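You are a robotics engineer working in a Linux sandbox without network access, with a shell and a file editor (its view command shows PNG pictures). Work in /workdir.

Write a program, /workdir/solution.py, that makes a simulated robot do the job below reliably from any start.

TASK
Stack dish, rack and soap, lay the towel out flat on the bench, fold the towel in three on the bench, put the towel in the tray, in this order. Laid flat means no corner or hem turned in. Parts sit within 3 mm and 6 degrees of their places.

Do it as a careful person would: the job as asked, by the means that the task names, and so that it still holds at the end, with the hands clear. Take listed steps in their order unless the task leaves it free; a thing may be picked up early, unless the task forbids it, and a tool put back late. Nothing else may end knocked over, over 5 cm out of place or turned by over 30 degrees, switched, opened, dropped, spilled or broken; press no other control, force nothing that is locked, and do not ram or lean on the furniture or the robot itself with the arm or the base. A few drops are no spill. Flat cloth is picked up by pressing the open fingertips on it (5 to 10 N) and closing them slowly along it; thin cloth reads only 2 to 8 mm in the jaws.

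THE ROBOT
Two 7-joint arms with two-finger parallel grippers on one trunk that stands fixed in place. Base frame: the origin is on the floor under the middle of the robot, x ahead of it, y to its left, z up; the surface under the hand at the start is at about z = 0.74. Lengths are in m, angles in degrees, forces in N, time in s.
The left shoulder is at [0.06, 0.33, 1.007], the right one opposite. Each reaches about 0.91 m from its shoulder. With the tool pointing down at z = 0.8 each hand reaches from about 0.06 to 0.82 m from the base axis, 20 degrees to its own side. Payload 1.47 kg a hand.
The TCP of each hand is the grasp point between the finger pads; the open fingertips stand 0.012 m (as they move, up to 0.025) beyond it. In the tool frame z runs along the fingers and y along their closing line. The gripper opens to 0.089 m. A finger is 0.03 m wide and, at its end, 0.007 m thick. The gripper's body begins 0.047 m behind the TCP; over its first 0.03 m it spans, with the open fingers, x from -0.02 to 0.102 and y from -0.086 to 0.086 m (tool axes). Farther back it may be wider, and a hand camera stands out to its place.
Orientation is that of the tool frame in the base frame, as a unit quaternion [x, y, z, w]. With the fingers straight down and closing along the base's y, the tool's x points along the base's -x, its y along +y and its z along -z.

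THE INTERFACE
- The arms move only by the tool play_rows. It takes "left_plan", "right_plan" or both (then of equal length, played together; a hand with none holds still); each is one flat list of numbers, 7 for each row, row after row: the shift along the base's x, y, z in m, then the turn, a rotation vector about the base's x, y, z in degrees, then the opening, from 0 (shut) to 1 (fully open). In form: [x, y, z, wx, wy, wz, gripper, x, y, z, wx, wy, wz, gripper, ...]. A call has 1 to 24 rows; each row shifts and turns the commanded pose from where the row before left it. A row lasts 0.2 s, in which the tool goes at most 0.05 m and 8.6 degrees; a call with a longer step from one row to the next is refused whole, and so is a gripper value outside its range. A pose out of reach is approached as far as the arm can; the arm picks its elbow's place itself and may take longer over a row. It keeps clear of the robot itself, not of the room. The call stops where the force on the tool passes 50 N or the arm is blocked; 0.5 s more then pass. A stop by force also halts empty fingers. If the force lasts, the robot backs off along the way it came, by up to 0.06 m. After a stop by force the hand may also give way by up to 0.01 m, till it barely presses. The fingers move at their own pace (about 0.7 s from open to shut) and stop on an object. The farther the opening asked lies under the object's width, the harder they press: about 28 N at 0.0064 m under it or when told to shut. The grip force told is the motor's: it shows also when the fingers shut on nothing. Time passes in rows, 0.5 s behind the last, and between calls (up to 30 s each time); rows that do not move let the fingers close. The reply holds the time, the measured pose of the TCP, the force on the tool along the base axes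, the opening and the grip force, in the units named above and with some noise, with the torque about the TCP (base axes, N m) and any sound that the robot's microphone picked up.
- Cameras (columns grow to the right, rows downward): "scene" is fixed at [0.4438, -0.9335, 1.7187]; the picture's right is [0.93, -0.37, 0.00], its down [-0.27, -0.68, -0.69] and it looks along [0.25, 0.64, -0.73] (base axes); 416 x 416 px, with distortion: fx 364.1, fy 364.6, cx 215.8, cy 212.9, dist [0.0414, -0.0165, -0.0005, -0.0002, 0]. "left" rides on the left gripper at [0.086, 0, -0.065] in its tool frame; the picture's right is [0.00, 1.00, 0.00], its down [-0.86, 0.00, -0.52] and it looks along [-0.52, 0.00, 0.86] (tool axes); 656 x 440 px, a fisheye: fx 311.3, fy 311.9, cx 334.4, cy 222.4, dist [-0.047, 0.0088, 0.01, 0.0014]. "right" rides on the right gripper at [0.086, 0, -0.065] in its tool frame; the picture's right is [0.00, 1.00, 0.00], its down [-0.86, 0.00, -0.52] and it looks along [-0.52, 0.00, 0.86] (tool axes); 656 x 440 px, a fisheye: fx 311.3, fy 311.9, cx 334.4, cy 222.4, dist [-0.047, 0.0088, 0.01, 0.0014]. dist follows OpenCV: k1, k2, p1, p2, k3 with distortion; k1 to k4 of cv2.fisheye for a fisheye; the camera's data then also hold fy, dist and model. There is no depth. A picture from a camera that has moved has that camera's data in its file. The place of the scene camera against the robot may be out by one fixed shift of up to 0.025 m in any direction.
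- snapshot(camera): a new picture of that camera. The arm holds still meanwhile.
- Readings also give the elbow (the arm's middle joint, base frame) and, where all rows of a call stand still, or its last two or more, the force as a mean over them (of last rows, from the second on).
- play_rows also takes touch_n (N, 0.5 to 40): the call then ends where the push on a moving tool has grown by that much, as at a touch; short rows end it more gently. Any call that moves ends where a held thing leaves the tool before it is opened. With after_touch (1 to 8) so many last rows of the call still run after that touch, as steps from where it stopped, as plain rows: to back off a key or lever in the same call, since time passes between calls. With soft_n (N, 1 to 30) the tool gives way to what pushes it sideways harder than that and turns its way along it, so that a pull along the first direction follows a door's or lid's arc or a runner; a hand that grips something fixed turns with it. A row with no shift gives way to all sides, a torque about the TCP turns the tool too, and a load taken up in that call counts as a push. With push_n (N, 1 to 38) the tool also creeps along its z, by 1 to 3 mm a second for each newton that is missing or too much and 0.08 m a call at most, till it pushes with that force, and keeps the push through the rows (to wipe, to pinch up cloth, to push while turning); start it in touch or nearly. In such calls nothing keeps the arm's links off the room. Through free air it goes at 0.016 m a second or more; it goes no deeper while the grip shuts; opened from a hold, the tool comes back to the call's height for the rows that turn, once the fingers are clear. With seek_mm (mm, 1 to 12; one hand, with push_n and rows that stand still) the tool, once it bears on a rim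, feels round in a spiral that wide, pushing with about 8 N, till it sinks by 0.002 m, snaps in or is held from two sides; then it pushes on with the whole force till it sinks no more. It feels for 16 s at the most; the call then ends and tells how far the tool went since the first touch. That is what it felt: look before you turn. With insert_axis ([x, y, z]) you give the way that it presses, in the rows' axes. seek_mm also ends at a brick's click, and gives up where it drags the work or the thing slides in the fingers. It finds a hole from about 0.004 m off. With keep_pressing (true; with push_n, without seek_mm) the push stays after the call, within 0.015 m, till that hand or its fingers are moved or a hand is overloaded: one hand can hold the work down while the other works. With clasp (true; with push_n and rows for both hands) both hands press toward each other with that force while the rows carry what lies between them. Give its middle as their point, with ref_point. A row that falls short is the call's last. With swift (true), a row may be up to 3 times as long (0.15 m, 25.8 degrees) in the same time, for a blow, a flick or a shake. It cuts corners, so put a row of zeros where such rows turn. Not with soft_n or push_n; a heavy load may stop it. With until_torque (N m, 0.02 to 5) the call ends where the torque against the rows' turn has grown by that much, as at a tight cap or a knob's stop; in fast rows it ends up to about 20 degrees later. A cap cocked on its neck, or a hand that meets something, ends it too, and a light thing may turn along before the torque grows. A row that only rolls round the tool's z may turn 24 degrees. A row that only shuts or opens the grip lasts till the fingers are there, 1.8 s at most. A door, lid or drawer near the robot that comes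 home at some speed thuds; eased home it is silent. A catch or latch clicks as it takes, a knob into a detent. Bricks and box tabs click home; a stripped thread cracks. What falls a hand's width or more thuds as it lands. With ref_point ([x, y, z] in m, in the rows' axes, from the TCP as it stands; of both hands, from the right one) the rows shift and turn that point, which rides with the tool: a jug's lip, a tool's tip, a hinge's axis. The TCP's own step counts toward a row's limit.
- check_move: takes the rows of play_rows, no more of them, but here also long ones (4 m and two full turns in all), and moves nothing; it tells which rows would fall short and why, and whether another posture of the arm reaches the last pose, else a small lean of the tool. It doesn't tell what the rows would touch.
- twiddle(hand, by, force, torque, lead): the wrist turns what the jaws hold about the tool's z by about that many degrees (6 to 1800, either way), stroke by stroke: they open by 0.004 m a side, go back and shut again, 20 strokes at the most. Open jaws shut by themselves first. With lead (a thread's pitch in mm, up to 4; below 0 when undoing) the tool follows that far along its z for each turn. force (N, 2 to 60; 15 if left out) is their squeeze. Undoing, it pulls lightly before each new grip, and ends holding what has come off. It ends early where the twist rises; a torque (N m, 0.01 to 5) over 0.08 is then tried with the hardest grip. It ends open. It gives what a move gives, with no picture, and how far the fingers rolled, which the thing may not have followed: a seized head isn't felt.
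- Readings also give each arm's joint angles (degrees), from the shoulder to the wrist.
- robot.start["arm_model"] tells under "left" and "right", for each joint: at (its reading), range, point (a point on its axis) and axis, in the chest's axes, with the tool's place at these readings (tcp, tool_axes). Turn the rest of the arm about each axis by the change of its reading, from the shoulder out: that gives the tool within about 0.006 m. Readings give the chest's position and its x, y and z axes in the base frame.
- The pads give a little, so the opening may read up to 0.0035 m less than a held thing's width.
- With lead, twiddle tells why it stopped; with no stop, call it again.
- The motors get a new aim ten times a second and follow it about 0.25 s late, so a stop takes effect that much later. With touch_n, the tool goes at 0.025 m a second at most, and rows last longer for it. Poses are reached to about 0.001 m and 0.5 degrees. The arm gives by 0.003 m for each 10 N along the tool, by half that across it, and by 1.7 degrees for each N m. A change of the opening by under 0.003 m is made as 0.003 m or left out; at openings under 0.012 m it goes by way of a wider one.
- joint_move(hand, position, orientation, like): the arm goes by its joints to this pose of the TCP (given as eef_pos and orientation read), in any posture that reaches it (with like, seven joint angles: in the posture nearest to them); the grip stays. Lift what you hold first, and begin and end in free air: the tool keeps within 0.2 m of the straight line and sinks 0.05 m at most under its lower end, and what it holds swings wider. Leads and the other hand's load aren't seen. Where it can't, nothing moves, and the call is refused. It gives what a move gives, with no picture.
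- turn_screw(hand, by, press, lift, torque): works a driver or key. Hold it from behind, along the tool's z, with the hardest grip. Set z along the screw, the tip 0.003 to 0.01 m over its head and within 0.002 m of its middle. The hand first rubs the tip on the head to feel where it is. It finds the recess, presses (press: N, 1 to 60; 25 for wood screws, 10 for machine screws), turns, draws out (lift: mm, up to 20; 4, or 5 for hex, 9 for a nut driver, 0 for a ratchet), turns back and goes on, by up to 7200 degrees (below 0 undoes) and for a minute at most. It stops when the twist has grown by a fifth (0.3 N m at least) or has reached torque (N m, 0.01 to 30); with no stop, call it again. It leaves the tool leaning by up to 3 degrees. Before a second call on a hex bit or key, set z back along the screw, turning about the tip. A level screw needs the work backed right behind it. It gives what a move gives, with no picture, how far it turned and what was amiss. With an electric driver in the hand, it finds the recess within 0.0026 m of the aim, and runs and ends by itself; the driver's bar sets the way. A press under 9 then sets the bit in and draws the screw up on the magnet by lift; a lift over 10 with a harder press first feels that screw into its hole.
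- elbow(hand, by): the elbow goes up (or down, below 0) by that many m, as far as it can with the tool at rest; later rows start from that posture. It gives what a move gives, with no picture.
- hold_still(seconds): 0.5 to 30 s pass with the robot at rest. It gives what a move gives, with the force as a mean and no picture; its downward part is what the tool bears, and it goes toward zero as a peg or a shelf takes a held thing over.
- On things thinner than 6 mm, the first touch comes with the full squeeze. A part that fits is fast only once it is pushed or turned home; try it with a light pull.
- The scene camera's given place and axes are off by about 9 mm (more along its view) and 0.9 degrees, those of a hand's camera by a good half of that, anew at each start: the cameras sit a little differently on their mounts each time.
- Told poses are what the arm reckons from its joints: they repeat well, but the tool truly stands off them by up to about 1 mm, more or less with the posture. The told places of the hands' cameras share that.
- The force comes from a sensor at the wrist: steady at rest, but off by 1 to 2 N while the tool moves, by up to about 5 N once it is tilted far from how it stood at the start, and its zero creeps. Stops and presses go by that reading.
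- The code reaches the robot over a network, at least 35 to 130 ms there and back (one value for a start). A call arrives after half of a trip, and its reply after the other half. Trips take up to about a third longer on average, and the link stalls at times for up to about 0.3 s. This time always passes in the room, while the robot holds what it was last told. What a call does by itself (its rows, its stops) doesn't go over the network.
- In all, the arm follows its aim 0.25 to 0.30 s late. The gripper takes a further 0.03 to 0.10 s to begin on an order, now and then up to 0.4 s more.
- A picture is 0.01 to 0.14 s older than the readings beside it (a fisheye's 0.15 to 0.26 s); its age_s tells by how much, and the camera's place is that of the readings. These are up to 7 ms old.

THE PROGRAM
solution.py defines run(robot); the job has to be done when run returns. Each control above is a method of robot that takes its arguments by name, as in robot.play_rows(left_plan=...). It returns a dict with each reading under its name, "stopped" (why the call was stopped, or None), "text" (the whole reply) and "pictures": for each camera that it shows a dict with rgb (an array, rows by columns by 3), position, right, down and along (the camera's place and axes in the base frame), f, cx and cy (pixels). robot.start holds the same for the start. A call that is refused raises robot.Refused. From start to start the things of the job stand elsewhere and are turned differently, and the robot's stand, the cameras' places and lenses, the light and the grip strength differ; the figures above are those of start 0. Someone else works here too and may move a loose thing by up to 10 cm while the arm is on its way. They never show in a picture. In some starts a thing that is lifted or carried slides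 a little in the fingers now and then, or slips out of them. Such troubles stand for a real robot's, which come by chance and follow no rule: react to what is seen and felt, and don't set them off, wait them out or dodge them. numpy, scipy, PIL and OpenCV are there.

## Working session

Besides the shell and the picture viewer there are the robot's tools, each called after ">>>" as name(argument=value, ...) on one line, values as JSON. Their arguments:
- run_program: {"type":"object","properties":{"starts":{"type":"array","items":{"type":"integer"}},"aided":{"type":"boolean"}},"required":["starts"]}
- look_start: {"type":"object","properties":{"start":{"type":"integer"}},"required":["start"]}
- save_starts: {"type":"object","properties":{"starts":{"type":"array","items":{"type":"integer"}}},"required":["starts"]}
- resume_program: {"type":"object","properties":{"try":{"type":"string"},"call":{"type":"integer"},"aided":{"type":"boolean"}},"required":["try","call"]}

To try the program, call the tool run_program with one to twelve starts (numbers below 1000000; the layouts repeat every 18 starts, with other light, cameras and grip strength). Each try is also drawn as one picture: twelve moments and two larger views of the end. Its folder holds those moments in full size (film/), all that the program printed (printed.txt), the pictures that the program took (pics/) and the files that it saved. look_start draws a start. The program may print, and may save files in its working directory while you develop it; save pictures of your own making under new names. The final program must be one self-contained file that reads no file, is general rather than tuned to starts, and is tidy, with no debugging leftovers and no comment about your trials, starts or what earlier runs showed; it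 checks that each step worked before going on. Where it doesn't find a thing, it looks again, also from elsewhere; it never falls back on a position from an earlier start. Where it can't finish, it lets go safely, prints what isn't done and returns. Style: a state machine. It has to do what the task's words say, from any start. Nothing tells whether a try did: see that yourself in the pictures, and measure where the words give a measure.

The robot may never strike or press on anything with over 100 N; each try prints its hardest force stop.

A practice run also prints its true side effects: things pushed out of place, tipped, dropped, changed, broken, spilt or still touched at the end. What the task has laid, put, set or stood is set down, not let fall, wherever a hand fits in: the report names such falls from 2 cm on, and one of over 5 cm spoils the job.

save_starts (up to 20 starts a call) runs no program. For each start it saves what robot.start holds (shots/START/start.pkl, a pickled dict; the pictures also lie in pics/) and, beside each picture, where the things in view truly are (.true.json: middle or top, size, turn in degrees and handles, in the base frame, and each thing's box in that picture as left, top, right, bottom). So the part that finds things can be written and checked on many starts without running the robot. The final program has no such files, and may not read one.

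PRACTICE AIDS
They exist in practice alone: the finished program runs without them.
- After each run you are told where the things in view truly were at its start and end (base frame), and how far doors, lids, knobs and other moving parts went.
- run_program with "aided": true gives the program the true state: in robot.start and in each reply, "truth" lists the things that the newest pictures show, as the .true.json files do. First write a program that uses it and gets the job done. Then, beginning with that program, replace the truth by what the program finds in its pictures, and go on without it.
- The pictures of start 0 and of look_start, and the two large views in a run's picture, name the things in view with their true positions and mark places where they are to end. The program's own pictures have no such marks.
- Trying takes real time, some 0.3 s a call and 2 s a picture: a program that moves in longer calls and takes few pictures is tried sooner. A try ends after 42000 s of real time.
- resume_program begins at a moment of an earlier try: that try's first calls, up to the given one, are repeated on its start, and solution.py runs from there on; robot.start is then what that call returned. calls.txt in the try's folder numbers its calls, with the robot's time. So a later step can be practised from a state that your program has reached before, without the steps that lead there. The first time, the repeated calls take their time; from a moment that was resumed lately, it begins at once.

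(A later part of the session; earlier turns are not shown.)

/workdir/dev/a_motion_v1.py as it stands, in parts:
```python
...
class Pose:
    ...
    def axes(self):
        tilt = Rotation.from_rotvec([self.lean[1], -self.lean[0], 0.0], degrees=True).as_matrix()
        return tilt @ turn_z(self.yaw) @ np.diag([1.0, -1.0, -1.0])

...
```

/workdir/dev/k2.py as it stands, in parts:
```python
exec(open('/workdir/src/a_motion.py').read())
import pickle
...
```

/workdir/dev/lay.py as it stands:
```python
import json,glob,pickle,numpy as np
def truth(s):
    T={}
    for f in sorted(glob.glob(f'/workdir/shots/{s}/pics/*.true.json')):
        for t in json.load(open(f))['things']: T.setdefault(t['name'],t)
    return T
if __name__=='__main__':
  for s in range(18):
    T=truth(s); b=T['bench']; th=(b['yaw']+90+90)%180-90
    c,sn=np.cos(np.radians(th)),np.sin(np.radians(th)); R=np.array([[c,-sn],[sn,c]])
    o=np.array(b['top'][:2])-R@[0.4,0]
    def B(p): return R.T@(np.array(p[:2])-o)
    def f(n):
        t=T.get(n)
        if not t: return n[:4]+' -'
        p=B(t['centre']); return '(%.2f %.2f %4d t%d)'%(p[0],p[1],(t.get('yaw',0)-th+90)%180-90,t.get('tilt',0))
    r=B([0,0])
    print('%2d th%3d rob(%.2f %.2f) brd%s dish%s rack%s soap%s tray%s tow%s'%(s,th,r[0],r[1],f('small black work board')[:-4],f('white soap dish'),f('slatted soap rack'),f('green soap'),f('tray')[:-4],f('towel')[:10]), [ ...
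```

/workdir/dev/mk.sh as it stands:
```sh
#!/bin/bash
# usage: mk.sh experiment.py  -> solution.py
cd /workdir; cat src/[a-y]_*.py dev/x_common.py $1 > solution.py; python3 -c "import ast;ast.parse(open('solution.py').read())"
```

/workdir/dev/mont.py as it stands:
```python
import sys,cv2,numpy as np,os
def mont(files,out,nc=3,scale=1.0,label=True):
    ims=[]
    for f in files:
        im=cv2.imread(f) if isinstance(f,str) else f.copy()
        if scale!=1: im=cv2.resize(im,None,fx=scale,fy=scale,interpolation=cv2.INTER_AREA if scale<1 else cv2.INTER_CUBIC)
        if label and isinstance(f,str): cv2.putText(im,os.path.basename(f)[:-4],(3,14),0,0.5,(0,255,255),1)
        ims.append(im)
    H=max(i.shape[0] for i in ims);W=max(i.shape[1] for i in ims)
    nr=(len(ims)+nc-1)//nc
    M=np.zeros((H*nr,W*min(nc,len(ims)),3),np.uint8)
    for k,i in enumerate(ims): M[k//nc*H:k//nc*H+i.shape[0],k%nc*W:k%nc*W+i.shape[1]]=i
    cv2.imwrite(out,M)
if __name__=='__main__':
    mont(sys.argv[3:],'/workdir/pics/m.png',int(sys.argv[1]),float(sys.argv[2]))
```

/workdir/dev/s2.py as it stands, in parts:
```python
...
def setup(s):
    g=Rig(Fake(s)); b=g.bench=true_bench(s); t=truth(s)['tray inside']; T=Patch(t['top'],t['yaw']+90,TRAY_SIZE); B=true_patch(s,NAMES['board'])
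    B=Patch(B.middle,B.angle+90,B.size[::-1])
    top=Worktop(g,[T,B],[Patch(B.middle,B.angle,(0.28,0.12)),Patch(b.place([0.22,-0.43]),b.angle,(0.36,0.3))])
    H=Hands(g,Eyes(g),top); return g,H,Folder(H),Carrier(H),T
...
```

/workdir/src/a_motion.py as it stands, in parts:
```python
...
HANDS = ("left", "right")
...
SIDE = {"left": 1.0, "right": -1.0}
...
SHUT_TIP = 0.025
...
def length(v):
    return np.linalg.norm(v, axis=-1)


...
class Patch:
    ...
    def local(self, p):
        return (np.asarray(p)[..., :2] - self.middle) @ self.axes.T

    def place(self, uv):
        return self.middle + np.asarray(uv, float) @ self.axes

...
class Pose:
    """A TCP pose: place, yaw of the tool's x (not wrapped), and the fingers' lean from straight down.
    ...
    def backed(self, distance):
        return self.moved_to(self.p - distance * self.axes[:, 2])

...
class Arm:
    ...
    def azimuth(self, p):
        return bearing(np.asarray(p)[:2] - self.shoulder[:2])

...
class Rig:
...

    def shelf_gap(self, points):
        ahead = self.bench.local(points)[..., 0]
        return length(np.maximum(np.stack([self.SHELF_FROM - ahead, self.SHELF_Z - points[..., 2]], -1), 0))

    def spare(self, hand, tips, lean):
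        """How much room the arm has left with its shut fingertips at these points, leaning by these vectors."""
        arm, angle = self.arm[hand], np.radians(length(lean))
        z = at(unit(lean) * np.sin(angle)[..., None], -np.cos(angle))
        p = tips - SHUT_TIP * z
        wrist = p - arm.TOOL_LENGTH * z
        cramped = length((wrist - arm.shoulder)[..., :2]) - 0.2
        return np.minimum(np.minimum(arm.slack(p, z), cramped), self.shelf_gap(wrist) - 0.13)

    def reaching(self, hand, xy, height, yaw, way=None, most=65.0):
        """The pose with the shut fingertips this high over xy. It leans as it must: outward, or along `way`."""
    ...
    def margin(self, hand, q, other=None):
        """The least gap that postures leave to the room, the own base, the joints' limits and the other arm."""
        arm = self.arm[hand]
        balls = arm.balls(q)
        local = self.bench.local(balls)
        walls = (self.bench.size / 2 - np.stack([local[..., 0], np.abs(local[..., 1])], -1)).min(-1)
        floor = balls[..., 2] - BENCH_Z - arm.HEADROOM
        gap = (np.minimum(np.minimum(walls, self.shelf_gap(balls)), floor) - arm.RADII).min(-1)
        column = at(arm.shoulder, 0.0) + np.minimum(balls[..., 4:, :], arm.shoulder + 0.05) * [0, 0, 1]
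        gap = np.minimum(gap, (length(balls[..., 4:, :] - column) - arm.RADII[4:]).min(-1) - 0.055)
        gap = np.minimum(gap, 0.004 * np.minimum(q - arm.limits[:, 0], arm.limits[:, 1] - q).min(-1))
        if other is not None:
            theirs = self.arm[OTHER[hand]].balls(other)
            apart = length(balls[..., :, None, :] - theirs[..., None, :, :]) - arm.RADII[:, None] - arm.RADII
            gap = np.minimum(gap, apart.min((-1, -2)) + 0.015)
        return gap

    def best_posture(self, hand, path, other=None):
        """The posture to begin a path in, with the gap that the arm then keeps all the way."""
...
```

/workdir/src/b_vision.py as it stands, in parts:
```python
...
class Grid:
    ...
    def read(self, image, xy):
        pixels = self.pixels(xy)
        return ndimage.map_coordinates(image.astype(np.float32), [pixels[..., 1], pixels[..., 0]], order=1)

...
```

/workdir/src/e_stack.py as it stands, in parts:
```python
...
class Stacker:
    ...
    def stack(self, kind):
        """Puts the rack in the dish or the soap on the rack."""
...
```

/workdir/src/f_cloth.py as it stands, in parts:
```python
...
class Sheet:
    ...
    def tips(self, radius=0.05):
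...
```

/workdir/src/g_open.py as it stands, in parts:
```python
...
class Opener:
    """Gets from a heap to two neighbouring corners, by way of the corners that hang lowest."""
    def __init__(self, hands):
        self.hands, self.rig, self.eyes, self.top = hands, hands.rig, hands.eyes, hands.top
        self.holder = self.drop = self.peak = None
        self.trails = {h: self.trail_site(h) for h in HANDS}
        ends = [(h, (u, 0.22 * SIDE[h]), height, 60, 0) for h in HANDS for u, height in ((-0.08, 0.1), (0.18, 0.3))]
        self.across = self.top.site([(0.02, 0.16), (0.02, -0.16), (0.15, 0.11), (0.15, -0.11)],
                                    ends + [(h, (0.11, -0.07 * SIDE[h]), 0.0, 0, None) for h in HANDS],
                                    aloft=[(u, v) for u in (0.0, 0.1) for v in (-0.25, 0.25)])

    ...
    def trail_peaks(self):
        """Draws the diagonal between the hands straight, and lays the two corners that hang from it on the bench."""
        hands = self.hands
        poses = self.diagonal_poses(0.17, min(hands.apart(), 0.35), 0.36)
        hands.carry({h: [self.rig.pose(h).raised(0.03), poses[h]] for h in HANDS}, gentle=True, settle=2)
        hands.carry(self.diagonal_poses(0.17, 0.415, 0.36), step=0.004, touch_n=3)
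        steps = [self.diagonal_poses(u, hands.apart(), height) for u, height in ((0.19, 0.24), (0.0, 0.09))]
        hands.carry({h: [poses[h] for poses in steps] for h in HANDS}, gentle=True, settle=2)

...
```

```bash
cd /workdir; python3 dev/lay.py | cut -c1-190; python3 dev/mont.py 3 1 shots/3/pics/000_scene.png shots/3/pics/000_left.png shots/3/pics/000_right.png
```

```text
 0 th -4 rob(-0.30 0.02) brd(0.19 0.33  -79 dish(0.32 0.40  -30 t10) rack(0.18 0.32  -77 t0) soap(0.09 0.31  -83 t0) tray(0.24 -0.31   80 tow(0.22 0.11 []
 1 th  3 rob(-0.24 0.01) brd(0.16 0.36   86 dish(0.25 0.36   86 t0) rack(0.15 0.36   88 t0) soap(0.05 0.31    4 t0) tray(0.23 -0.33   82 tow(0.23 0.03 []
 2 th 12 rob(-0.35 0.06) brd(0.18 0.35  -90 dish(0.32 0.43  -14 t18) rack(0.31 0.28  -89 t8) soap(0.12 0.29  -20 t0) tray(0.22 -0.31  -88 tow(0.24 0.08 []
 3 th 31 rob(-0.42 -0.03) brd(0.19 0.39   81 dish(0.31 0.42   47 t0) rack(0.18 0.39   83 t0) soap(0.08 0.39   78 t0) traytr tow(0.26 0.01 []
 4 th -2 rob(-0.27 0.10) brd(0.17 0.34  -82 dish(0.28 0.42    8 t0) rack(0.28 0.29   88 t8) soap(0.06 0.32  -86 t0) traytr tow(0.18 0.08 []
 5 th -1 rob(-0.22 0.07) brd(0.19 0.36   84 dish(0.31 0.44   54 t9) rack(0.17 0.31   80 t8) soap(0.09 0.37   80 t0) tray(0.21 -0.34  -86 tow(0.16 -0.0 []
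 6 th -1 rob(-0.25 0.13) brd(0.16 0.35   88 dish(0.28 0.28  -21 t0) rack(0.16 0.42  -78 t8) soap(0.06 0.42  -52 t0) tray(0.21 -0.29   86 tow(0.26 0.01 []
 7 th -3 rob(-0.26 0.08) brd(0.18 0.35  -80 dish(0.30 0.43   45 t0) rack(0.08 0.41   66 t8) soap(0.09 0.30   -9 t0) tray(0.24 -0.30  -86 tow(0.25 0.01 []
 8 th -2 rob(-0.20 0.09) brd(0.19 0.36  -77 dish(0.28 0.38  -77 t0) rack(0.18 0.36  -75 t0) soap(0.09 0.34  -81 t0) tray(0.23 -0.32  -81 tow(0.20 0.08 []
 9 th  4 rob(-0.28 0.11) brd(0.18 0.36  -90 dish(0.30 0.40  -87 t0) rack(0.18 0.40   83 t8) soap(0.13 0.30  -27 t0) tray(0.22 -0.29   73 tow(0.26 0.07 []
10 th  3 rob(-0.29 0.09) brd(0.18 0.38   82 dish(0.30 0.41   51 t0) rack(0.17 0.38   84 t0) soap(0.08 0.40   78 t0) traytr tow(0.20 0.12 []
11 th  3 rob(-0.29 0.10) brd(0.20 0.38   83 dish(0.32 0.40  -87 t0) rack(0.19 0.38   85 t0) soap(0.10 0.45  -30 t0) tray(0.23 -0.29   83 tow(0.23 -0.0 []
12 th -6 rob(-0.25 0.05) brd(0.17 0.37   87 dish(0.32 0.39   78 t13) rack(0.16 0.42  -72 t0) soap(0.07 0.38   83 t0) tray(0.24 -0.26   83 tow(0.19 0.08 []
13 th  6 rob(-0.32 0.07) brd(0.18 0.36  -90 dish(0.31 0.41   89 t0) rack(0.17 0.28  -88 t8) soap(0.09 0.38   36 t0) traytr tow(0.24 0.05 []
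14 th  3 rob(-0.31 0.08) brd(0.17 0.34  -88 dish(0.27 0.27   81 t0) rack(0.16 0.34  -86 t0) soap(0.07 0.27  -28 t0) tray(0.22 -0.31  -83 tow(0.26 0.03 []
15 th -9 rob(-0.28 0.09) brd(0.21 0.37   82 dish(0.31 0.28   45 t0) rack(0.18 0.33   86 t8) soap(0.08 0.34   76 t0) traytr tow(0.18 0.09 []
16 th -1 rob(-0.27 0.02) brd(0.18 0.33  -73 dish(0.28 0.42  -32 t0) rack(0.18 0.32  -80 t0) soap(0.08 0.33  -43 t0) tray(0.21 -0.28   82 tow(0.19 0.04 []
17 th  9 rob(-0.28 0.08) brd(0.22 0.37   89 dish(0.33 0.43   65 t0) rack(0.20 0.43   89 t8) soap(0.11 0.28   67 t14) tray(0.21 -0.33   82 tow(0.18 -0.0 []
```

View /workdir/pics/m.png

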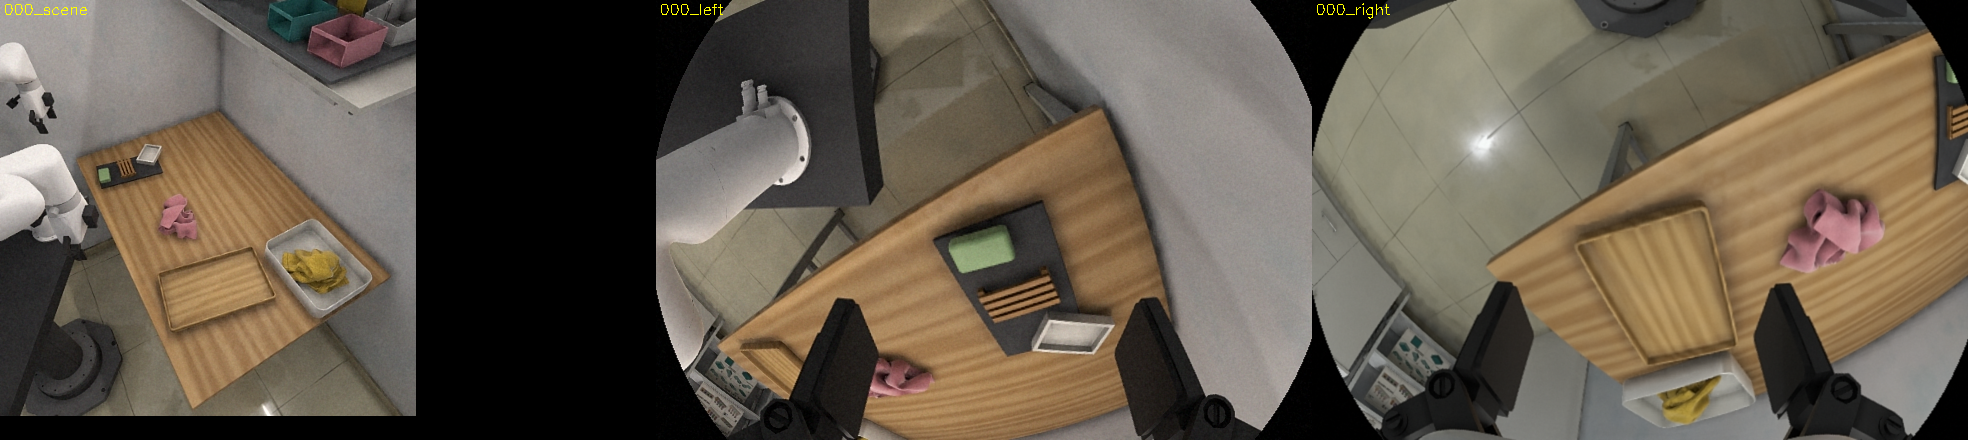

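```bash
cd /workdir; python3 - <<'E'
p='src/g_open.py'; s=open(p).read()
s=s.replace("((-0.08, 0.1), (0.18, 0.3))","((-0.12, 0.1), (0.18, 0.3))")
s=s.replace("aloft=[(u, v) for u in (0.0, 0.1) for v in (-0.25, 0.25)])","aloft=[(u, v) for u in (0.0, 0.1) for v in (-0.17, 0.17)], turns=range(-30, 31, 5))")
s=s.replace("[(0.02, 0.16), (0.02, -0.16), (0.15, 0.11), (0.15, -0.11)]","[(0.02, 0.13), (0.02, -0.13), (0.14, 0.1), (0.14, -0.1)]")
s=s.replace("((0.19, 0.24), (0.0, 0.09))","((0.19, 0.24), (0.0, 0.1))")
open(p,'w').write(s)
E
cat > dev/s3.py <<'E'
__name__='x'; exec(open('/workdir/dev/s2.py').read())
for n in range(18):
    g,H,F,C,T=setup(n); O=Opener(H); out=[]
    for h in HANDS:
        path=[]
        for u,z in ((0.17,0.36),(0.19,0.24),(0,0.1)):
            site=O.across; xy=site.place([u,SIDE[h]*0.21]); rest=g.arm[h].azimuth(xy)
            pose=g.reaching(h,xy,z,np.clip(site.angle+SIDE[h]*90,rest-140,rest+140),site.axes[0])
            lean=pose.lean-SIDE[h]*site.axes[1]*max(30-length(pose.lean),0)
            path.append(Pose(pose.tips(),pose.yaw,lean).backed(SHUT_TIP))
        out.append('%s g%.0f l%.0f'%(h[0],1000*g.best_posture(h,path)[1],length(path[0].lean)))
    print(n,*['%s a%.0f r%.3f s%.3f |'%(s.middle,s.angle,s.room,s.spare) for s in (O.across,)],*out)
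E
python3 dev/s3.py
```

```text
0 [ 0.431 -0.026] a0 r0.060 s0.065 | l g105 l30 r g79 l25
1 [0.438 0.002] a0 r0.081 s0.076 | l g63 l22 r g74 l22
2 [0.428 0.017] a0 r0.061 s0.065 | l g74 l30 r g122 l30
3 [ 0.504 -0.005] a25 r-0.008 s0.035 | l g60 l30 r g-86 l24
4 [ 0.369 -0.106] a20 r0.064 s0.072 | l g20 l30 r g49 l22
5 [ 0.436 -0.02 ] a0 r0.059 s0.066 | l g72 l22 r g63 l22
6 [ 0.361 -0.102] a25 r0.065 s0.086 | l g-0 l30 r g41 l21
7 [ 0.378 -0.079] a20 r0.065 s0.081 | l g16 l30 r g46 l21
8 [ 0.424 -0.039] a5 r0.062 s0.065 | l g78 l21 r g62 l25
9 [ 0.432 -0.013] a0 r0.062 s0.070 | l g70 l24 r g94 l28
10 [0.436 0.003] a0 r0.075 s0.077 | l g63 l24 r g88 l28
11 [ 0.437 -0.001] a0 r0.063 s0.077 | l g76 l24 r g88 l28
12 [ 0.425 -0.033] a5 r0.059 s0.067 | l g79 l28 r g59 l22
13 [0.437 0.006] a0 r0.084 s0.074 | l g68 l28 r g126 l30
14 [ 0.438 -0.011] a0 r0.059 s0.070 | l g71 l28 r g99 l30
15 [ 0.378 -0.089] a20 r0.064 s0.076 | l g19 l30 r g37 l21
16 [0.438 0.005] a0 r0.063 s0.074 | l g83 l22 r g73 l22
17 [0.434 0.004] a0 r0.105 s0.075 | l g61 l22 r g116 l30
```

```bash
cd /workdir; python3 - <<'E'
p='src/g_open.py'; s=open(p).read()
s=s.replace("ends = [(h, (u, 0.22 * SIDE[h]), height, 60, 0) for h in HANDS for u, height in ((-0.12, 0.1), (0.18, 0.3))]",
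"ends = [(h, (u, v * SIDE[h]), height, most, 0) for h in HANDS for u, v, height, most in ((0.0, 0.34, 0.07, 30), (0.18, 0.22, 0.3, 60))]")
open(p,'w').write(s)
p='src/a_motion.py'; s=open(p).read()
s=s.replace('''    def shelf_gap(self, points):
        ahead = self.bench.local(points)[..., 0]
        return length(np.maximum(np.stack([self.SHELF_FROM - ahead, self.SHELF_Z - points[..., 2]], -1), 0))
''','''    def room_gap(self, points):
        """How far points are from the shelf over the bench, and from where walls may stand round it."""
        ahead, aside = np.moveaxis(self.bench.local(points), -1, 0)
        shelf = length(np.maximum(np.stack([self.SHELF_FROM - ahead, self.SHELF_Z - points[..., 2]], -1), 0))
        return np.minimum(shelf, np.minimum(self.bench.size[0] / 2 - ahead, self.bench.size[1] / 2 - np.abs(aside)))
''')
s=s.replace("self.shelf_gap(wrist) - 0.13","self.room_gap(wrist) - 0.13")
s=s.replace('''        local = self.bench.local(balls)
        walls = (self.bench.size / 2 - np.stack([local[..., 0], np.abs(local[..., 1])], -1)).min(-1)
''','')
s=s.replace("(np.minimum(np.minimum(walls, self.shelf_gap(balls)), floor) - arm.RADII)","(np.minimum(self.room_gap(balls), floor) - arm.RADII)")
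open(p,'w').write(s)
E
grep -n "shelf_gap\|\.spare(\|reaching(" src/[c-e]*.py; python3 dev/s3.py
```

```text
0 [ 0.4   -0.034] a0 r0.060 s0.083 | l g97 l30 r g87 l30
1 [ 0.368 -0.012] a0 r0.061 s0.108 | l g71 l28 r g74 l30
2 [0.428 0.017] a0 r0.061 s0.074 | l g74 l30 r g122 l30
3 [0.49  0.056] a0 r-0.020 s0.001 | l g44 l28 r g-9 l22
4 [ 0.329 -0.094] a0 r0.069 s0.082 | l g57 l30 r g71 l30
5 [ 0.335 -0.088] a0 r0.092 s0.086 | l g46 l30 r g73 l30
6 [ 0.331 -0.091] a0 r0.078 s0.083 | l g58 l30 r g71 l30
7 [ 0.327 -0.097] a0 r0.076 s0.081 | l g57 l30 r g71 l30
8 [ 0.332 -0.096] a0 r0.102 s0.082 | l g59 l30 r g74 l28
9 [ 0.373 -0.037] a0 r0.061 s0.081 | l g60 l30 r g83 l30
10 [ 0.34  -0.082] a0 r0.063 s0.088 | l g47 l30 r g73 l30
11 [ 0.34  -0.056] a0 r0.060 s0.084 | l g57 l30 r g64 l30
12 [ 0.345 -0.035] a0 r0.061 s0.082 | l g54 l30 r g61 l30
13 [ 0.38  -0.021] a0 r0.060 s0.106 | l g79 l30 r g85 l30
14 [ 0.36  -0.065] a0 r0.063 s0.088 | l g62 l30 r g82 l30
15 [ 0.337 -0.093] a0 r0.069 s0.081 | l g46 l30 r g76 l30
16 [0.428 0.005] a0 r0.060 s0.082 | l g86 l24 r g76 l24
17 [ 0.36  -0.039] a0 r0.064 s0.101 | l g62 l30 r g73 l30
```

```bash
cd /workdir; python3 - <<'E'
p='src/a_motion.py'; s=open(p).read()
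s=s.replace('"""How far points are from the shelf over the bench, and from where walls may stand round it."""','"""How far points are from the shelf over the bench, and from the walls behind it and to its left."""')
s=s.replace("self.bench.size[1] / 2 - np.abs(aside)","self.bench.size[1] / 2 - aside")
open(p,'w').write(s)
E
python3 dev/s3.py | sed -n 3,5p; dev/mk.sh dev/f1.py
```

```text
2 [0.428 0.017] a0 r0.061 s0.074 | l g74 l30 r g122 l30
3 [ 0.504 -0.005] a25 r-0.008 s0.035 | l g60 l30 r g181 l24
4 [ 0.329 -0.094] a0 r0.069 s0.082 | l g57 l30 r g71 l30
```

>>> run_program(starts=[0,1,2,3,4,5,6,7,9,12,15,16], aided=true)

```text
start 0: the program ran to its end; ended at 171 s after 77 calls; force stops 0; side effects: none; picture: runs/022_start0/film.png
truly, at the start (base frame, m): white soap dish middle [0.648, 0.344, 0.762], turned 146.0 degrees; slatted soap rack middle [0.499, 0.274, 0.762], turned -81.0 degrees; green soap middle [0.407, 0.263, 0.765], turned -87.0 degrees; towel middle [0.526, 0.056, 0.764], its own corners [[0.499, -0.046, 0.743], [0.585, 0.03, 0.743], [0.617, 0.137, 0.743], [0.449, 0.002, 0.772]], 21% lying open; bench top [0.699, -0.065, 0.74], turned -94.0 degrees; tray inside top [0.519, -0.361, 0.745], turned -104.0 degrees; small black work board middle [0.511, 0.275, 0.746], turned -83.0 degrees; tray middle [0.519, -0.361, 0.754], turned -104.0 degrees
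truly, at the end (base frame, m): white soap dish middle [0.648, 0.344, 0.762], turned 146.0 degrees; slatted soap rack middle [0.499, 0.274, 0.762], turned -81.0 degrees; green soap middle [0.407, 0.263, 0.765], turned -87.0 degrees; towel middle [0.576, -0.017, 0.746], its own corners [[0.772, -0.129, 0.748], [0.763, 0.105, 0.762], [0.392, 0.127, 0.743], [0.447, -0.113, 0.743]], 82% lying open; bench top [0.699, -0.065, 0.74], turned -94.0 degrees; tray inside top [0.519, -0.361, 0.745], turned -104.0 degrees; tray middle [0.519, -0.361, 0.754], turned -104.0 degrees; small black work board middle [0.511, 0.275, 0.746], turned -83.0 degrees
trouble the left arm has no room at a pose
trouble the left arm has no room at a pose
trouble not flat

start 1: the program ran to its end; ended at 267 s after 120 calls; force stops 0; side effects: none; picture: runs/022_start1/film.png
truly, at the start (base frame, m): white soap dish middle [0.473, 0.37, 0.763], turned -91.0 degrees; slatted soap rack middle [0.371, 0.372, 0.762], turned -89.0 degrees; green soap middle [0.273, 0.317, 0.765], turned -173.0 degrees; towel middle [0.47, 0.044, 0.764], its own corners [[0.491, -0.057, 0.743], [0.532, 0.046, 0.743], [0.497, 0.182, 0.743], [0.455, -0.027, 0.8]], 22% lying open; bench top [0.637, 0.022, 0.74], turned -87.0 degrees; tray inside top [0.487, -0.32, 0.745], turned -95.0 degrees; small black work board middle [0.383, 0.371, 0.746], turned -91.0 degrees; tray middle [0.487, -0.32, 0.754], turned -95.0 degrees
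truly, at the end (base frame, m): white soap dish middle [0.473, 0.37, 0.763], turned -91.0 degrees; slatted soap rack middle [0.371, 0.372, 0.762], turned -89.0 degrees; green soap middle [0.273, 0.317, 0.765], turned -173.0 degrees; towel middle [0.513, 0.019, 0.748], its own corners [[0.712, -0.087, 0.762], [0.7, 0.142, 0.775], [0.329, 0.161, 0.743], [0.39, -0.073, 0.745]], 79% lying open; bench top [0.637, 0.022, 0.74], turned -87.0 degrees; tray inside top [0.487, -0.32, 0.745], turned -95.0 degrees; tray middle [0.487, -0.32, 0.754], turned -95.0 degrees
trouble not flat

start 2: the program ran to its end; ended at 233 s after 103 calls; force stops 0; side effects: none; picture: runs/022_start2/film.png
truly, at the start (base frame, m): white soap dish middle [0.583, 0.5, 0.762], turned -2.0 degrees; slatted soap rack middle [0.602, 0.347, 0.756], turned 103.0 degrees; green soap middle [0.411, 0.318, 0.765], turned 172.0 degrees; towel middle [0.575, 0.139, 0.767], its own corners [[0.577, 0.049, 0.743], [0.642, 0.133, 0.743], [0.635, 0.26, 0.743], [0.564, 0.068, 0.788]], 20% lying open; bench top [0.749, 0.095, 0.74], turned -78.0 degrees; tray inside top [0.637, -0.241, 0.745], turned -76.0 degrees; small black work board middle [0.462, 0.394, 0.746], turned -78.0 degrees; tray middle [0.637, -0.241, 0.754], turned -76.0 degrees
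truly, at the end (base frame, m): white soap dish middle [0.583, 0.5, 0.762], turned -2.0 degrees; slatted soap rack middle [0.602, 0.347, 0.756], turned 103.0 degrees; green soap middle [0.411, 0.318, 0.765], turned 172.0 degrees; towel middle [0.607, 0.08, 0.744], its own corners [[0.81, -0.06, 0.743], [0.791, 0.238, 0.743], [0.41, 0.213, 0.743], [0.415, -0.068, 0.743]], 95% lying open; bench top [0.749, 0.095, 0.74], turned -78.0 degrees; tray inside top [0.637, -0.241, 0.745], turned -76.0 degrees; small black work board middle [0.462, 0.394, 0.746], turned -78.0 degrees; tray middle [0.637, -0.241, 0.754], turned -76.0 degrees
trouble the hem has been moved

start 3: the program ran to its end; ended at 320 s after 136 calls; force stops 0; side effects: none; picture: runs/022_start3/film.png
truly, at the start (base frame, m): white soap dish middle [0.394, 0.759, 0.763], turned -102.0 degrees; slatted soap rack middle [0.3, 0.663, 0.762], turned -66.0 degrees; green soap middle [0.214, 0.61, 0.765], turned 109.0 degrees; towel middle [0.562, 0.381, 0.765], its own corners [[0.591, 0.295, 0.743], [0.626, 0.394, 0.743], [0.591, 0.499, 0.743], [0.537, 0.304, 0.786]], 20% lying open; bench top [0.689, 0.444, 0.74], turned -59.0 degrees; tray inside top [0.718, 0.084, 0.745], turned -71.0 degrees; small black work board middle [0.311, 0.667, 0.746], turned -68.0 degrees
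truly, at the end (base frame, m): white soap dish middle [0.394, 0.759, 0.763], turned -102.0 degrees; slatted soap rack middle [0.3, 0.663, 0.762], turned -66.0 degrees; green soap middle [0.214, 0.61, 0.765], turned 109.0 degrees; towel middle [0.514, 0.415, 0.755], its own corners [[0.477, 0.348, 0.772], [0.362, 0.304, 0.743], [0.62, 0.507, 0.743], [0.577, 0.408, 0.743]], 32% lying open; bench top [0.689, 0.444, 0.74], turned -59.0 degrees; tray inside top [0.717, 0.088, 0.745], turned -72.0 degrees; small black work board middle [0.311, 0.667, 0.746], turned -68.0 degrees
trouble no tip of the towel shows
trouble no corner trails clearly
trouble no corner trails clearly
trouble not flat

start 4: the program ran to its end; ended at 283 s after 130 calls; force stops 0; side effects: none; picture: runs/022_start4/film.png
truly, at the start (base frame, m): white soap dish middle [0.567, 0.298, 0.763], turned -174.0 degrees; slatted soap rack middle [0.556, 0.164, 0.756], turned -94.0 degrees; green soap middle [0.344, 0.207, 0.765], turned -88.0 degrees; towel middle [0.455, -0.039, 0.764], its own corners [[0.434, -0.144, 0.743], [0.516, -0.063, 0.743], [0.536, 0.065, 0.743], [0.388, -0.096, 0.771]], 21% lying open; bench top [0.668, -0.126, 0.74], turned -92.0 degrees; tray inside top [0.481, -0.457, 0.745], turned -79.0 degrees; small black work board middle [0.448, 0.218, 0.746], turned -84.0 degrees
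truly, at the end (base frame, m): white soap dish middle [0.567, 0.298, 0.763], turned -174.0 degrees; slatted soap rack middle [0.556, 0.164, 0.756], turned -94.0 degrees; green soap middle [0.344, 0.207, 0.765], turned -88.0 degrees; towel middle [0.558, -0.092, 0.746], its own corners [[0.737, -0.228, 0.744], [0.734, 0.046, 0.755], [0.358, 0.037, 0.743], [0.473, -0.156, 0.743]], 79% lying open; bench top [0.668, -0.126, 0.74], turned -92.0 degrees; tray inside top [0.481, -0.457, 0.745], turned -79.0 degrees; tray middle [0.481, -0.457, 0.754], turned -79.0 degrees; small black work board middle [0.448, 0.218, 0.746], turned -84.0 degrees
trouble not flat

start 5: the program ran to its end; ended at 277 s after 129 calls; force stops 0; side effects: none; picture: runs/022_start5/film.png
truly, at the start (base frame, m): white soap dish middle [0.534, 0.354, 0.762], turned 53.0 degrees; slatted soap rack middle [0.386, 0.231, 0.756], turned -101.0 degrees; green soap middle [0.309, 0.297, 0.765], turned -101.0 degrees; towel middle [0.371, -0.081, 0.759], its own corners [[0.384, -0.185, 0.743], [0.444, -0.097, 0.743], [0.434, 0.01, 0.746], [0.219, -0.088, 0.743]], 32% lying open; bench top [0.615, -0.083, 0.74], turned -91.0 degrees; tray inside top [0.415, -0.415, 0.745], turned -87.0 degrees; small black work board middle [0.413, 0.285, 0.746], turned -97.0 degrees; tray middle [0.415, -0.415, 0.754], turned -87.0 degrees
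truly, at the end (base frame, m): white soap dish middle [0.534, 0.354, 0.762], turned 53.0 degrees; slatted soap rack middle [0.386, 0.231, 0.756], turned -101.0 degrees; green soap middle [0.309, 0.297, 0.765], turned -101.0 degrees; towel middle [0.504, -0.025, 0.746], its own corners [[0.673, -0.157, 0.743], [0.69, 0.112, 0.764], [0.314, 0.11, 0.743], [0.365, -0.144, 0.743]], 86% lying open; bench top [0.615, -0.083, 0.74], turned -91.0 degrees; tray inside top [0.415, -0.415, 0.745], turned -87.0 degrees; tray middle [0.415, -0.415, 0.754], turned -87.0 degrees; small black work board middle [0.413, 0.285, 0.746], turned -97.0 degrees
trouble not flat

start 6: the program ran to its end; ended at 273 s after 129 calls; force stops 0; side effects: none; picture: runs/022_start6/film.png
truly, at the start (base frame, m): white soap dish middle [0.531, 0.143, 0.763], turned -22.0 degrees; slatted soap rack middle [0.422, 0.283, 0.756], turned -79.0 degrees; green soap middle [0.318, 0.286, 0.765], turned 127.0 degrees; towel middle [0.51, -0.123, 0.765], its own corners [[0.484, -0.221, 0.743], [0.57, -0.147, 0.743], [0.599, -0.031, 0.743], [0.438, -0.18, 0.777]], 21% lying open; bench top [0.65, -0.137, 0.74], turned -91.0 degrees; tray inside top [0.452, -0.421, 0.745], turned -95.0 degrees; small black work board middle [0.419, 0.217, 0.746], turned -93.0 degrees; tray middle [0.452, -0.421, 0.754], turned -95.0 degrees
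truly, at the end (base frame, m): white soap dish middle [0.531, 0.143, 0.763], turned -22.0 degrees; slatted soap rack middle [0.422, 0.283, 0.756], turned -79.0 degrees; green soap middle [0.318, 0.286, 0.765], turned 127.0 degrees; towel middle [0.543, -0.086, 0.747], its own corners [[0.735, -0.197, 0.76], [0.723, 0.031, 0.749], [0.397, -0.141, 0.753], [0.351, -0.209, 0.744]], 62% lying open; bench top [0.65, -0.137, 0.74], turned -91.0 degrees; tray inside top [0.452, -0.421, 0.745], turned -95.0 degrees; tray middle [0.452, -0.421, 0.754], turned -95.0 degrees; small black work board middle [0.419, 0.217, 0.746], turned -93.0 degrees
trouble not flat

start 7: the program ran to its end; ended at 293 s after 132 calls; force stops 0; side effects: none; picture: runs/022_start7/film.png
truly, at the start (base frame, m): white soap dish middle [0.575, 0.317, 0.763], turned 42.0 degrees; slatted soap rack middle [0.359, 0.312, 0.756], turned 63.0 degrees; green soap middle [0.36, 0.203, 0.765], turned -12.0 degrees; towel middle [0.511, -0.093, 0.765], its own corners [[0.526, -0.189, 0.743], [0.572, -0.091, 0.743], [0.552, 0.028, 0.743], [0.51, -0.167, 0.802]], 21% lying open; bench top [0.657, -0.114, 0.74], turned -93.0 degrees; tray inside top [0.482, -0.408, 0.745], turned -89.0 degrees; small black work board middle [0.46, 0.246, 0.746], turned -83.0 degrees; tray middle [0.482, -0.408, 0.754], turned -89.0 degrees
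truly, at the end (base frame, m): white soap dish middle [0.575, 0.317, 0.763], turned 42.0 degrees; slatted soap rack middle [0.359, 0.312, 0.756], turned 63.0 degrees; green soap middle [0.36, 0.203, 0.765], turned -12.0 degrees; towel middle [0.567, -0.083, 0.746], its own corners [[0.701, -0.168, 0.743], [0.736, 0.07, 0.743], [0.35, 0.015, 0.743], [0.471, -0.101, 0.745]], 75% lying open; bench top [0.657, -0.114, 0.74], turned -93.0 degrees; tray inside top [0.482, -0.408, 0.745], turned -89.0 degrees; tray middle [0.482, -0.408, 0.754], turned -89.0 degrees; small black work board middle [0.46, 0.246, 0.746], turned -83.0 degrees
trouble not flat

start 9: the program ran to its end; ended at 288 s after 129 calls; force stops 0; side effects: none; picture: runs/022_start9/film.png
truly, at the start (base frame, m): white soap dish middle [0.559, 0.327, 0.763], turned 97.0 degrees; slatted soap rack middle [0.438, 0.323, 0.756], turned 87.0 degrees; green soap middle [0.396, 0.213, 0.765], turned 157.0 degrees; towel middle [0.546, -0.005, 0.766], its own corners [[0.549, -0.098, 0.743], [0.607, -0.011, 0.743], [0.591, 0.107, 0.743], [0.545, -0.061, 0.799]], 19% lying open; bench top [0.686, -0.065, 0.74], turned -86.0 degrees; tray inside top [0.53, -0.371, 0.745], turned -103.0 degrees; small black work board middle [0.444, 0.281, 0.746], turned -86.0 degrees; tray middle [0.53, -0.371, 0.754], turned -103.0 degrees
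truly, at the end (base frame, m): white soap dish middle [0.559, 0.327, 0.763], turned 97.0 degrees; slatted soap rack middle [0.438, 0.323, 0.756], turned 87.0 degrees; green soap middle [0.396, 0.213, 0.765], turned 157.0 degrees; towel middle [0.557, -0.025, 0.747], its own corners [[0.752, -0.143, 0.761], [0.74, 0.096, 0.767], [0.411, -0.067, 0.751], [0.366, -0.152, 0.743]], 66% lying open; bench top [0.686, -0.065, 0.74], turned -86.0 degrees; tray inside top [0.53, -0.371, 0.745], turned -103.0 degrees; tray middle [0.53, -0.371, 0.754], turned -103.0 degrees; small black work board middle [0.444, 0.281, 0.746], turned -86.0 degrees
trouble not flat

start 12: the program ran to its end; ended at 217 s after 98 calls; force stops 0; side effects: none; picture: runs/022_start12/film.png
truly, at the start (base frame, m): white soap dish middle [0.602, 0.281, 0.762], turned 72.0 degrees; slatted soap rack middle [0.443, 0.323, 0.762], turned -78.0 degrees; green soap middle [0.348, 0.292, 0.765], turned -103.0 degrees; towel middle [0.433, -0.014, 0.766], its own corners [[0.418, -0.109, 0.743], [0.492, -0.032, 0.744], [0.506, 0.105, 0.743], [0.411, -0.082, 0.798]], 20% lying open; bench top [0.638, -0.116, 0.74], turned -96.0 degrees; tray inside top [0.452, -0.358, 0.745], turned -103.0 degrees; small black work board middle [0.451, 0.275, 0.746], turned -99.0 degrees; tray middle [0.452, -0.358, 0.754], turned -103.0 degrees
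truly, at the end (base frame, m): white soap dish middle [0.602, 0.281, 0.762], turned 72.0 degrees; slatted soap rack middle [0.443, 0.323, 0.762], turned -78.0 degrees; green soap middle [0.348, 0.292, 0.765], turned -103.0 degrees; towel middle [0.505, -0.003, 0.744], its own corners [[0.687, -0.167, 0.743], [0.714, 0.13, 0.743], [0.328, 0.156, 0.743], [0.298, -0.119, 0.743]], 95% lying open; bench top [0.638, -0.116, 0.74], turned -96.0 degrees; tray inside top [0.452, -0.358, 0.745], turned -103.0 degrees; small black work board middle [0.451, 0.275, 0.746], turned -99.0 degrees; tray middle [0.452, -0.358, 0.754], turned -103.0 degrees
trouble the hem has been moved

start 15: the program ran to its end; ended at 316 s after 146 calls; force stops 0; side effects: none; picture: runs/022_start15/film.png
truly, at the start (base frame, m): white soap dish middle [0.614, 0.096, 0.763], turned -144.0 degrees; slatted soap rack middle [0.488, 0.168, 0.756], turned 77.0 degrees; green soap middle [0.388, 0.192, 0.765], turned 67.0 degrees; towel middle [0.45, -0.067, 0.767], its own corners [[0.429, -0.155, 0.743], [0.51, -0.088, 0.743], [0.531, 0.025, 0.743], [0.418, -0.137, 0.796]], 20% lying open; bench top [0.655, -0.194, 0.74], turned -99.0 degrees; tray inside top [0.443, -0.53, 0.745], turned -103.0 degrees; small black work board middle [0.522, 0.202, 0.746], turned -107.0 degrees
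truly, at the end (base frame, m): white soap dish middle [0.614, 0.096, 0.763], turned -144.0 degrees; slatted soap rack middle [0.488, 0.168, 0.756], turned 77.0 degrees; green soap middle [0.388, 0.192, 0.765], turned 67.0 degrees; towel middle [0.556, -0.112, 0.748], its own corners [[0.354, -0.219, 0.743], [0.404, -0.024, 0.744], [0.759, 0.013, 0.756], [0.734, -0.228, 0.759]], 61% lying open; bench top [0.655, -0.194, 0.74], turned -99.0 degrees; tray inside top [0.443, -0.53, 0.745], turned -103.0 degrees; tray middle [0.443, -0.53, 0.754], turned -103.0 degrees; small black work board middle [0.522, 0.202, 0.746], turned -107.0 degrees
trouble not flat

start 16: the program ran to its end; ended at 279 s after 122 calls; force stops 0; side effects: none; picture: runs/022_start16/film.png
truly, at the start (base frame, m): white soap dish middle [0.553, 0.39, 0.763], turned -33.0 degrees; slatted soap rack middle [0.451, 0.29, 0.762], turned 99.0 degrees; green soap middle [0.353, 0.304, 0.765], turned -44.0 degrees; towel middle [0.457, 0.017, 0.765], its own corners [[0.46, -0.077, 0.743], [0.519, 0.008, 0.743], [0.506, 0.13, 0.743], [0.421, -0.049, 0.786]], 20% lying open; bench top [0.667, -0.029, 0.74], turned -91.0 degrees; tray inside top [0.475, -0.307, 0.745], turned -99.0 degrees; small black work board middle [0.455, 0.308, 0.746], turned -74.0 degrees; tray middle [0.475, -0.307, 0.754], turned -99.0 degrees
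truly, at the end (base frame, m): white soap dish middle [0.553, 0.39, 0.763], turned -33.0 degrees; slatted soap rack middle [0.451, 0.29, 0.762], turned 99.0 degrees; green soap middle [0.353, 0.304, 0.765], turned -44.0 degrees; towel middle [0.529, 0.027, 0.747], its own corners [[0.705, -0.117, 0.743], [0.714, 0.144, 0.774], [0.345, 0.169, 0.743], [0.437, -0.053, 0.743]], 75% lying open; bench top [0.667, -0.029, 0.74], turned -91.0 degrees; tray inside top [0.475, -0.307, 0.745], turned -99.0 degrees; tray middle [0.475, -0.307, 0.754], turned -99.0 degrees; small black work board middle [0.455, 0.308, 0.746], turned -74.0 degrees
trouble not flat
```

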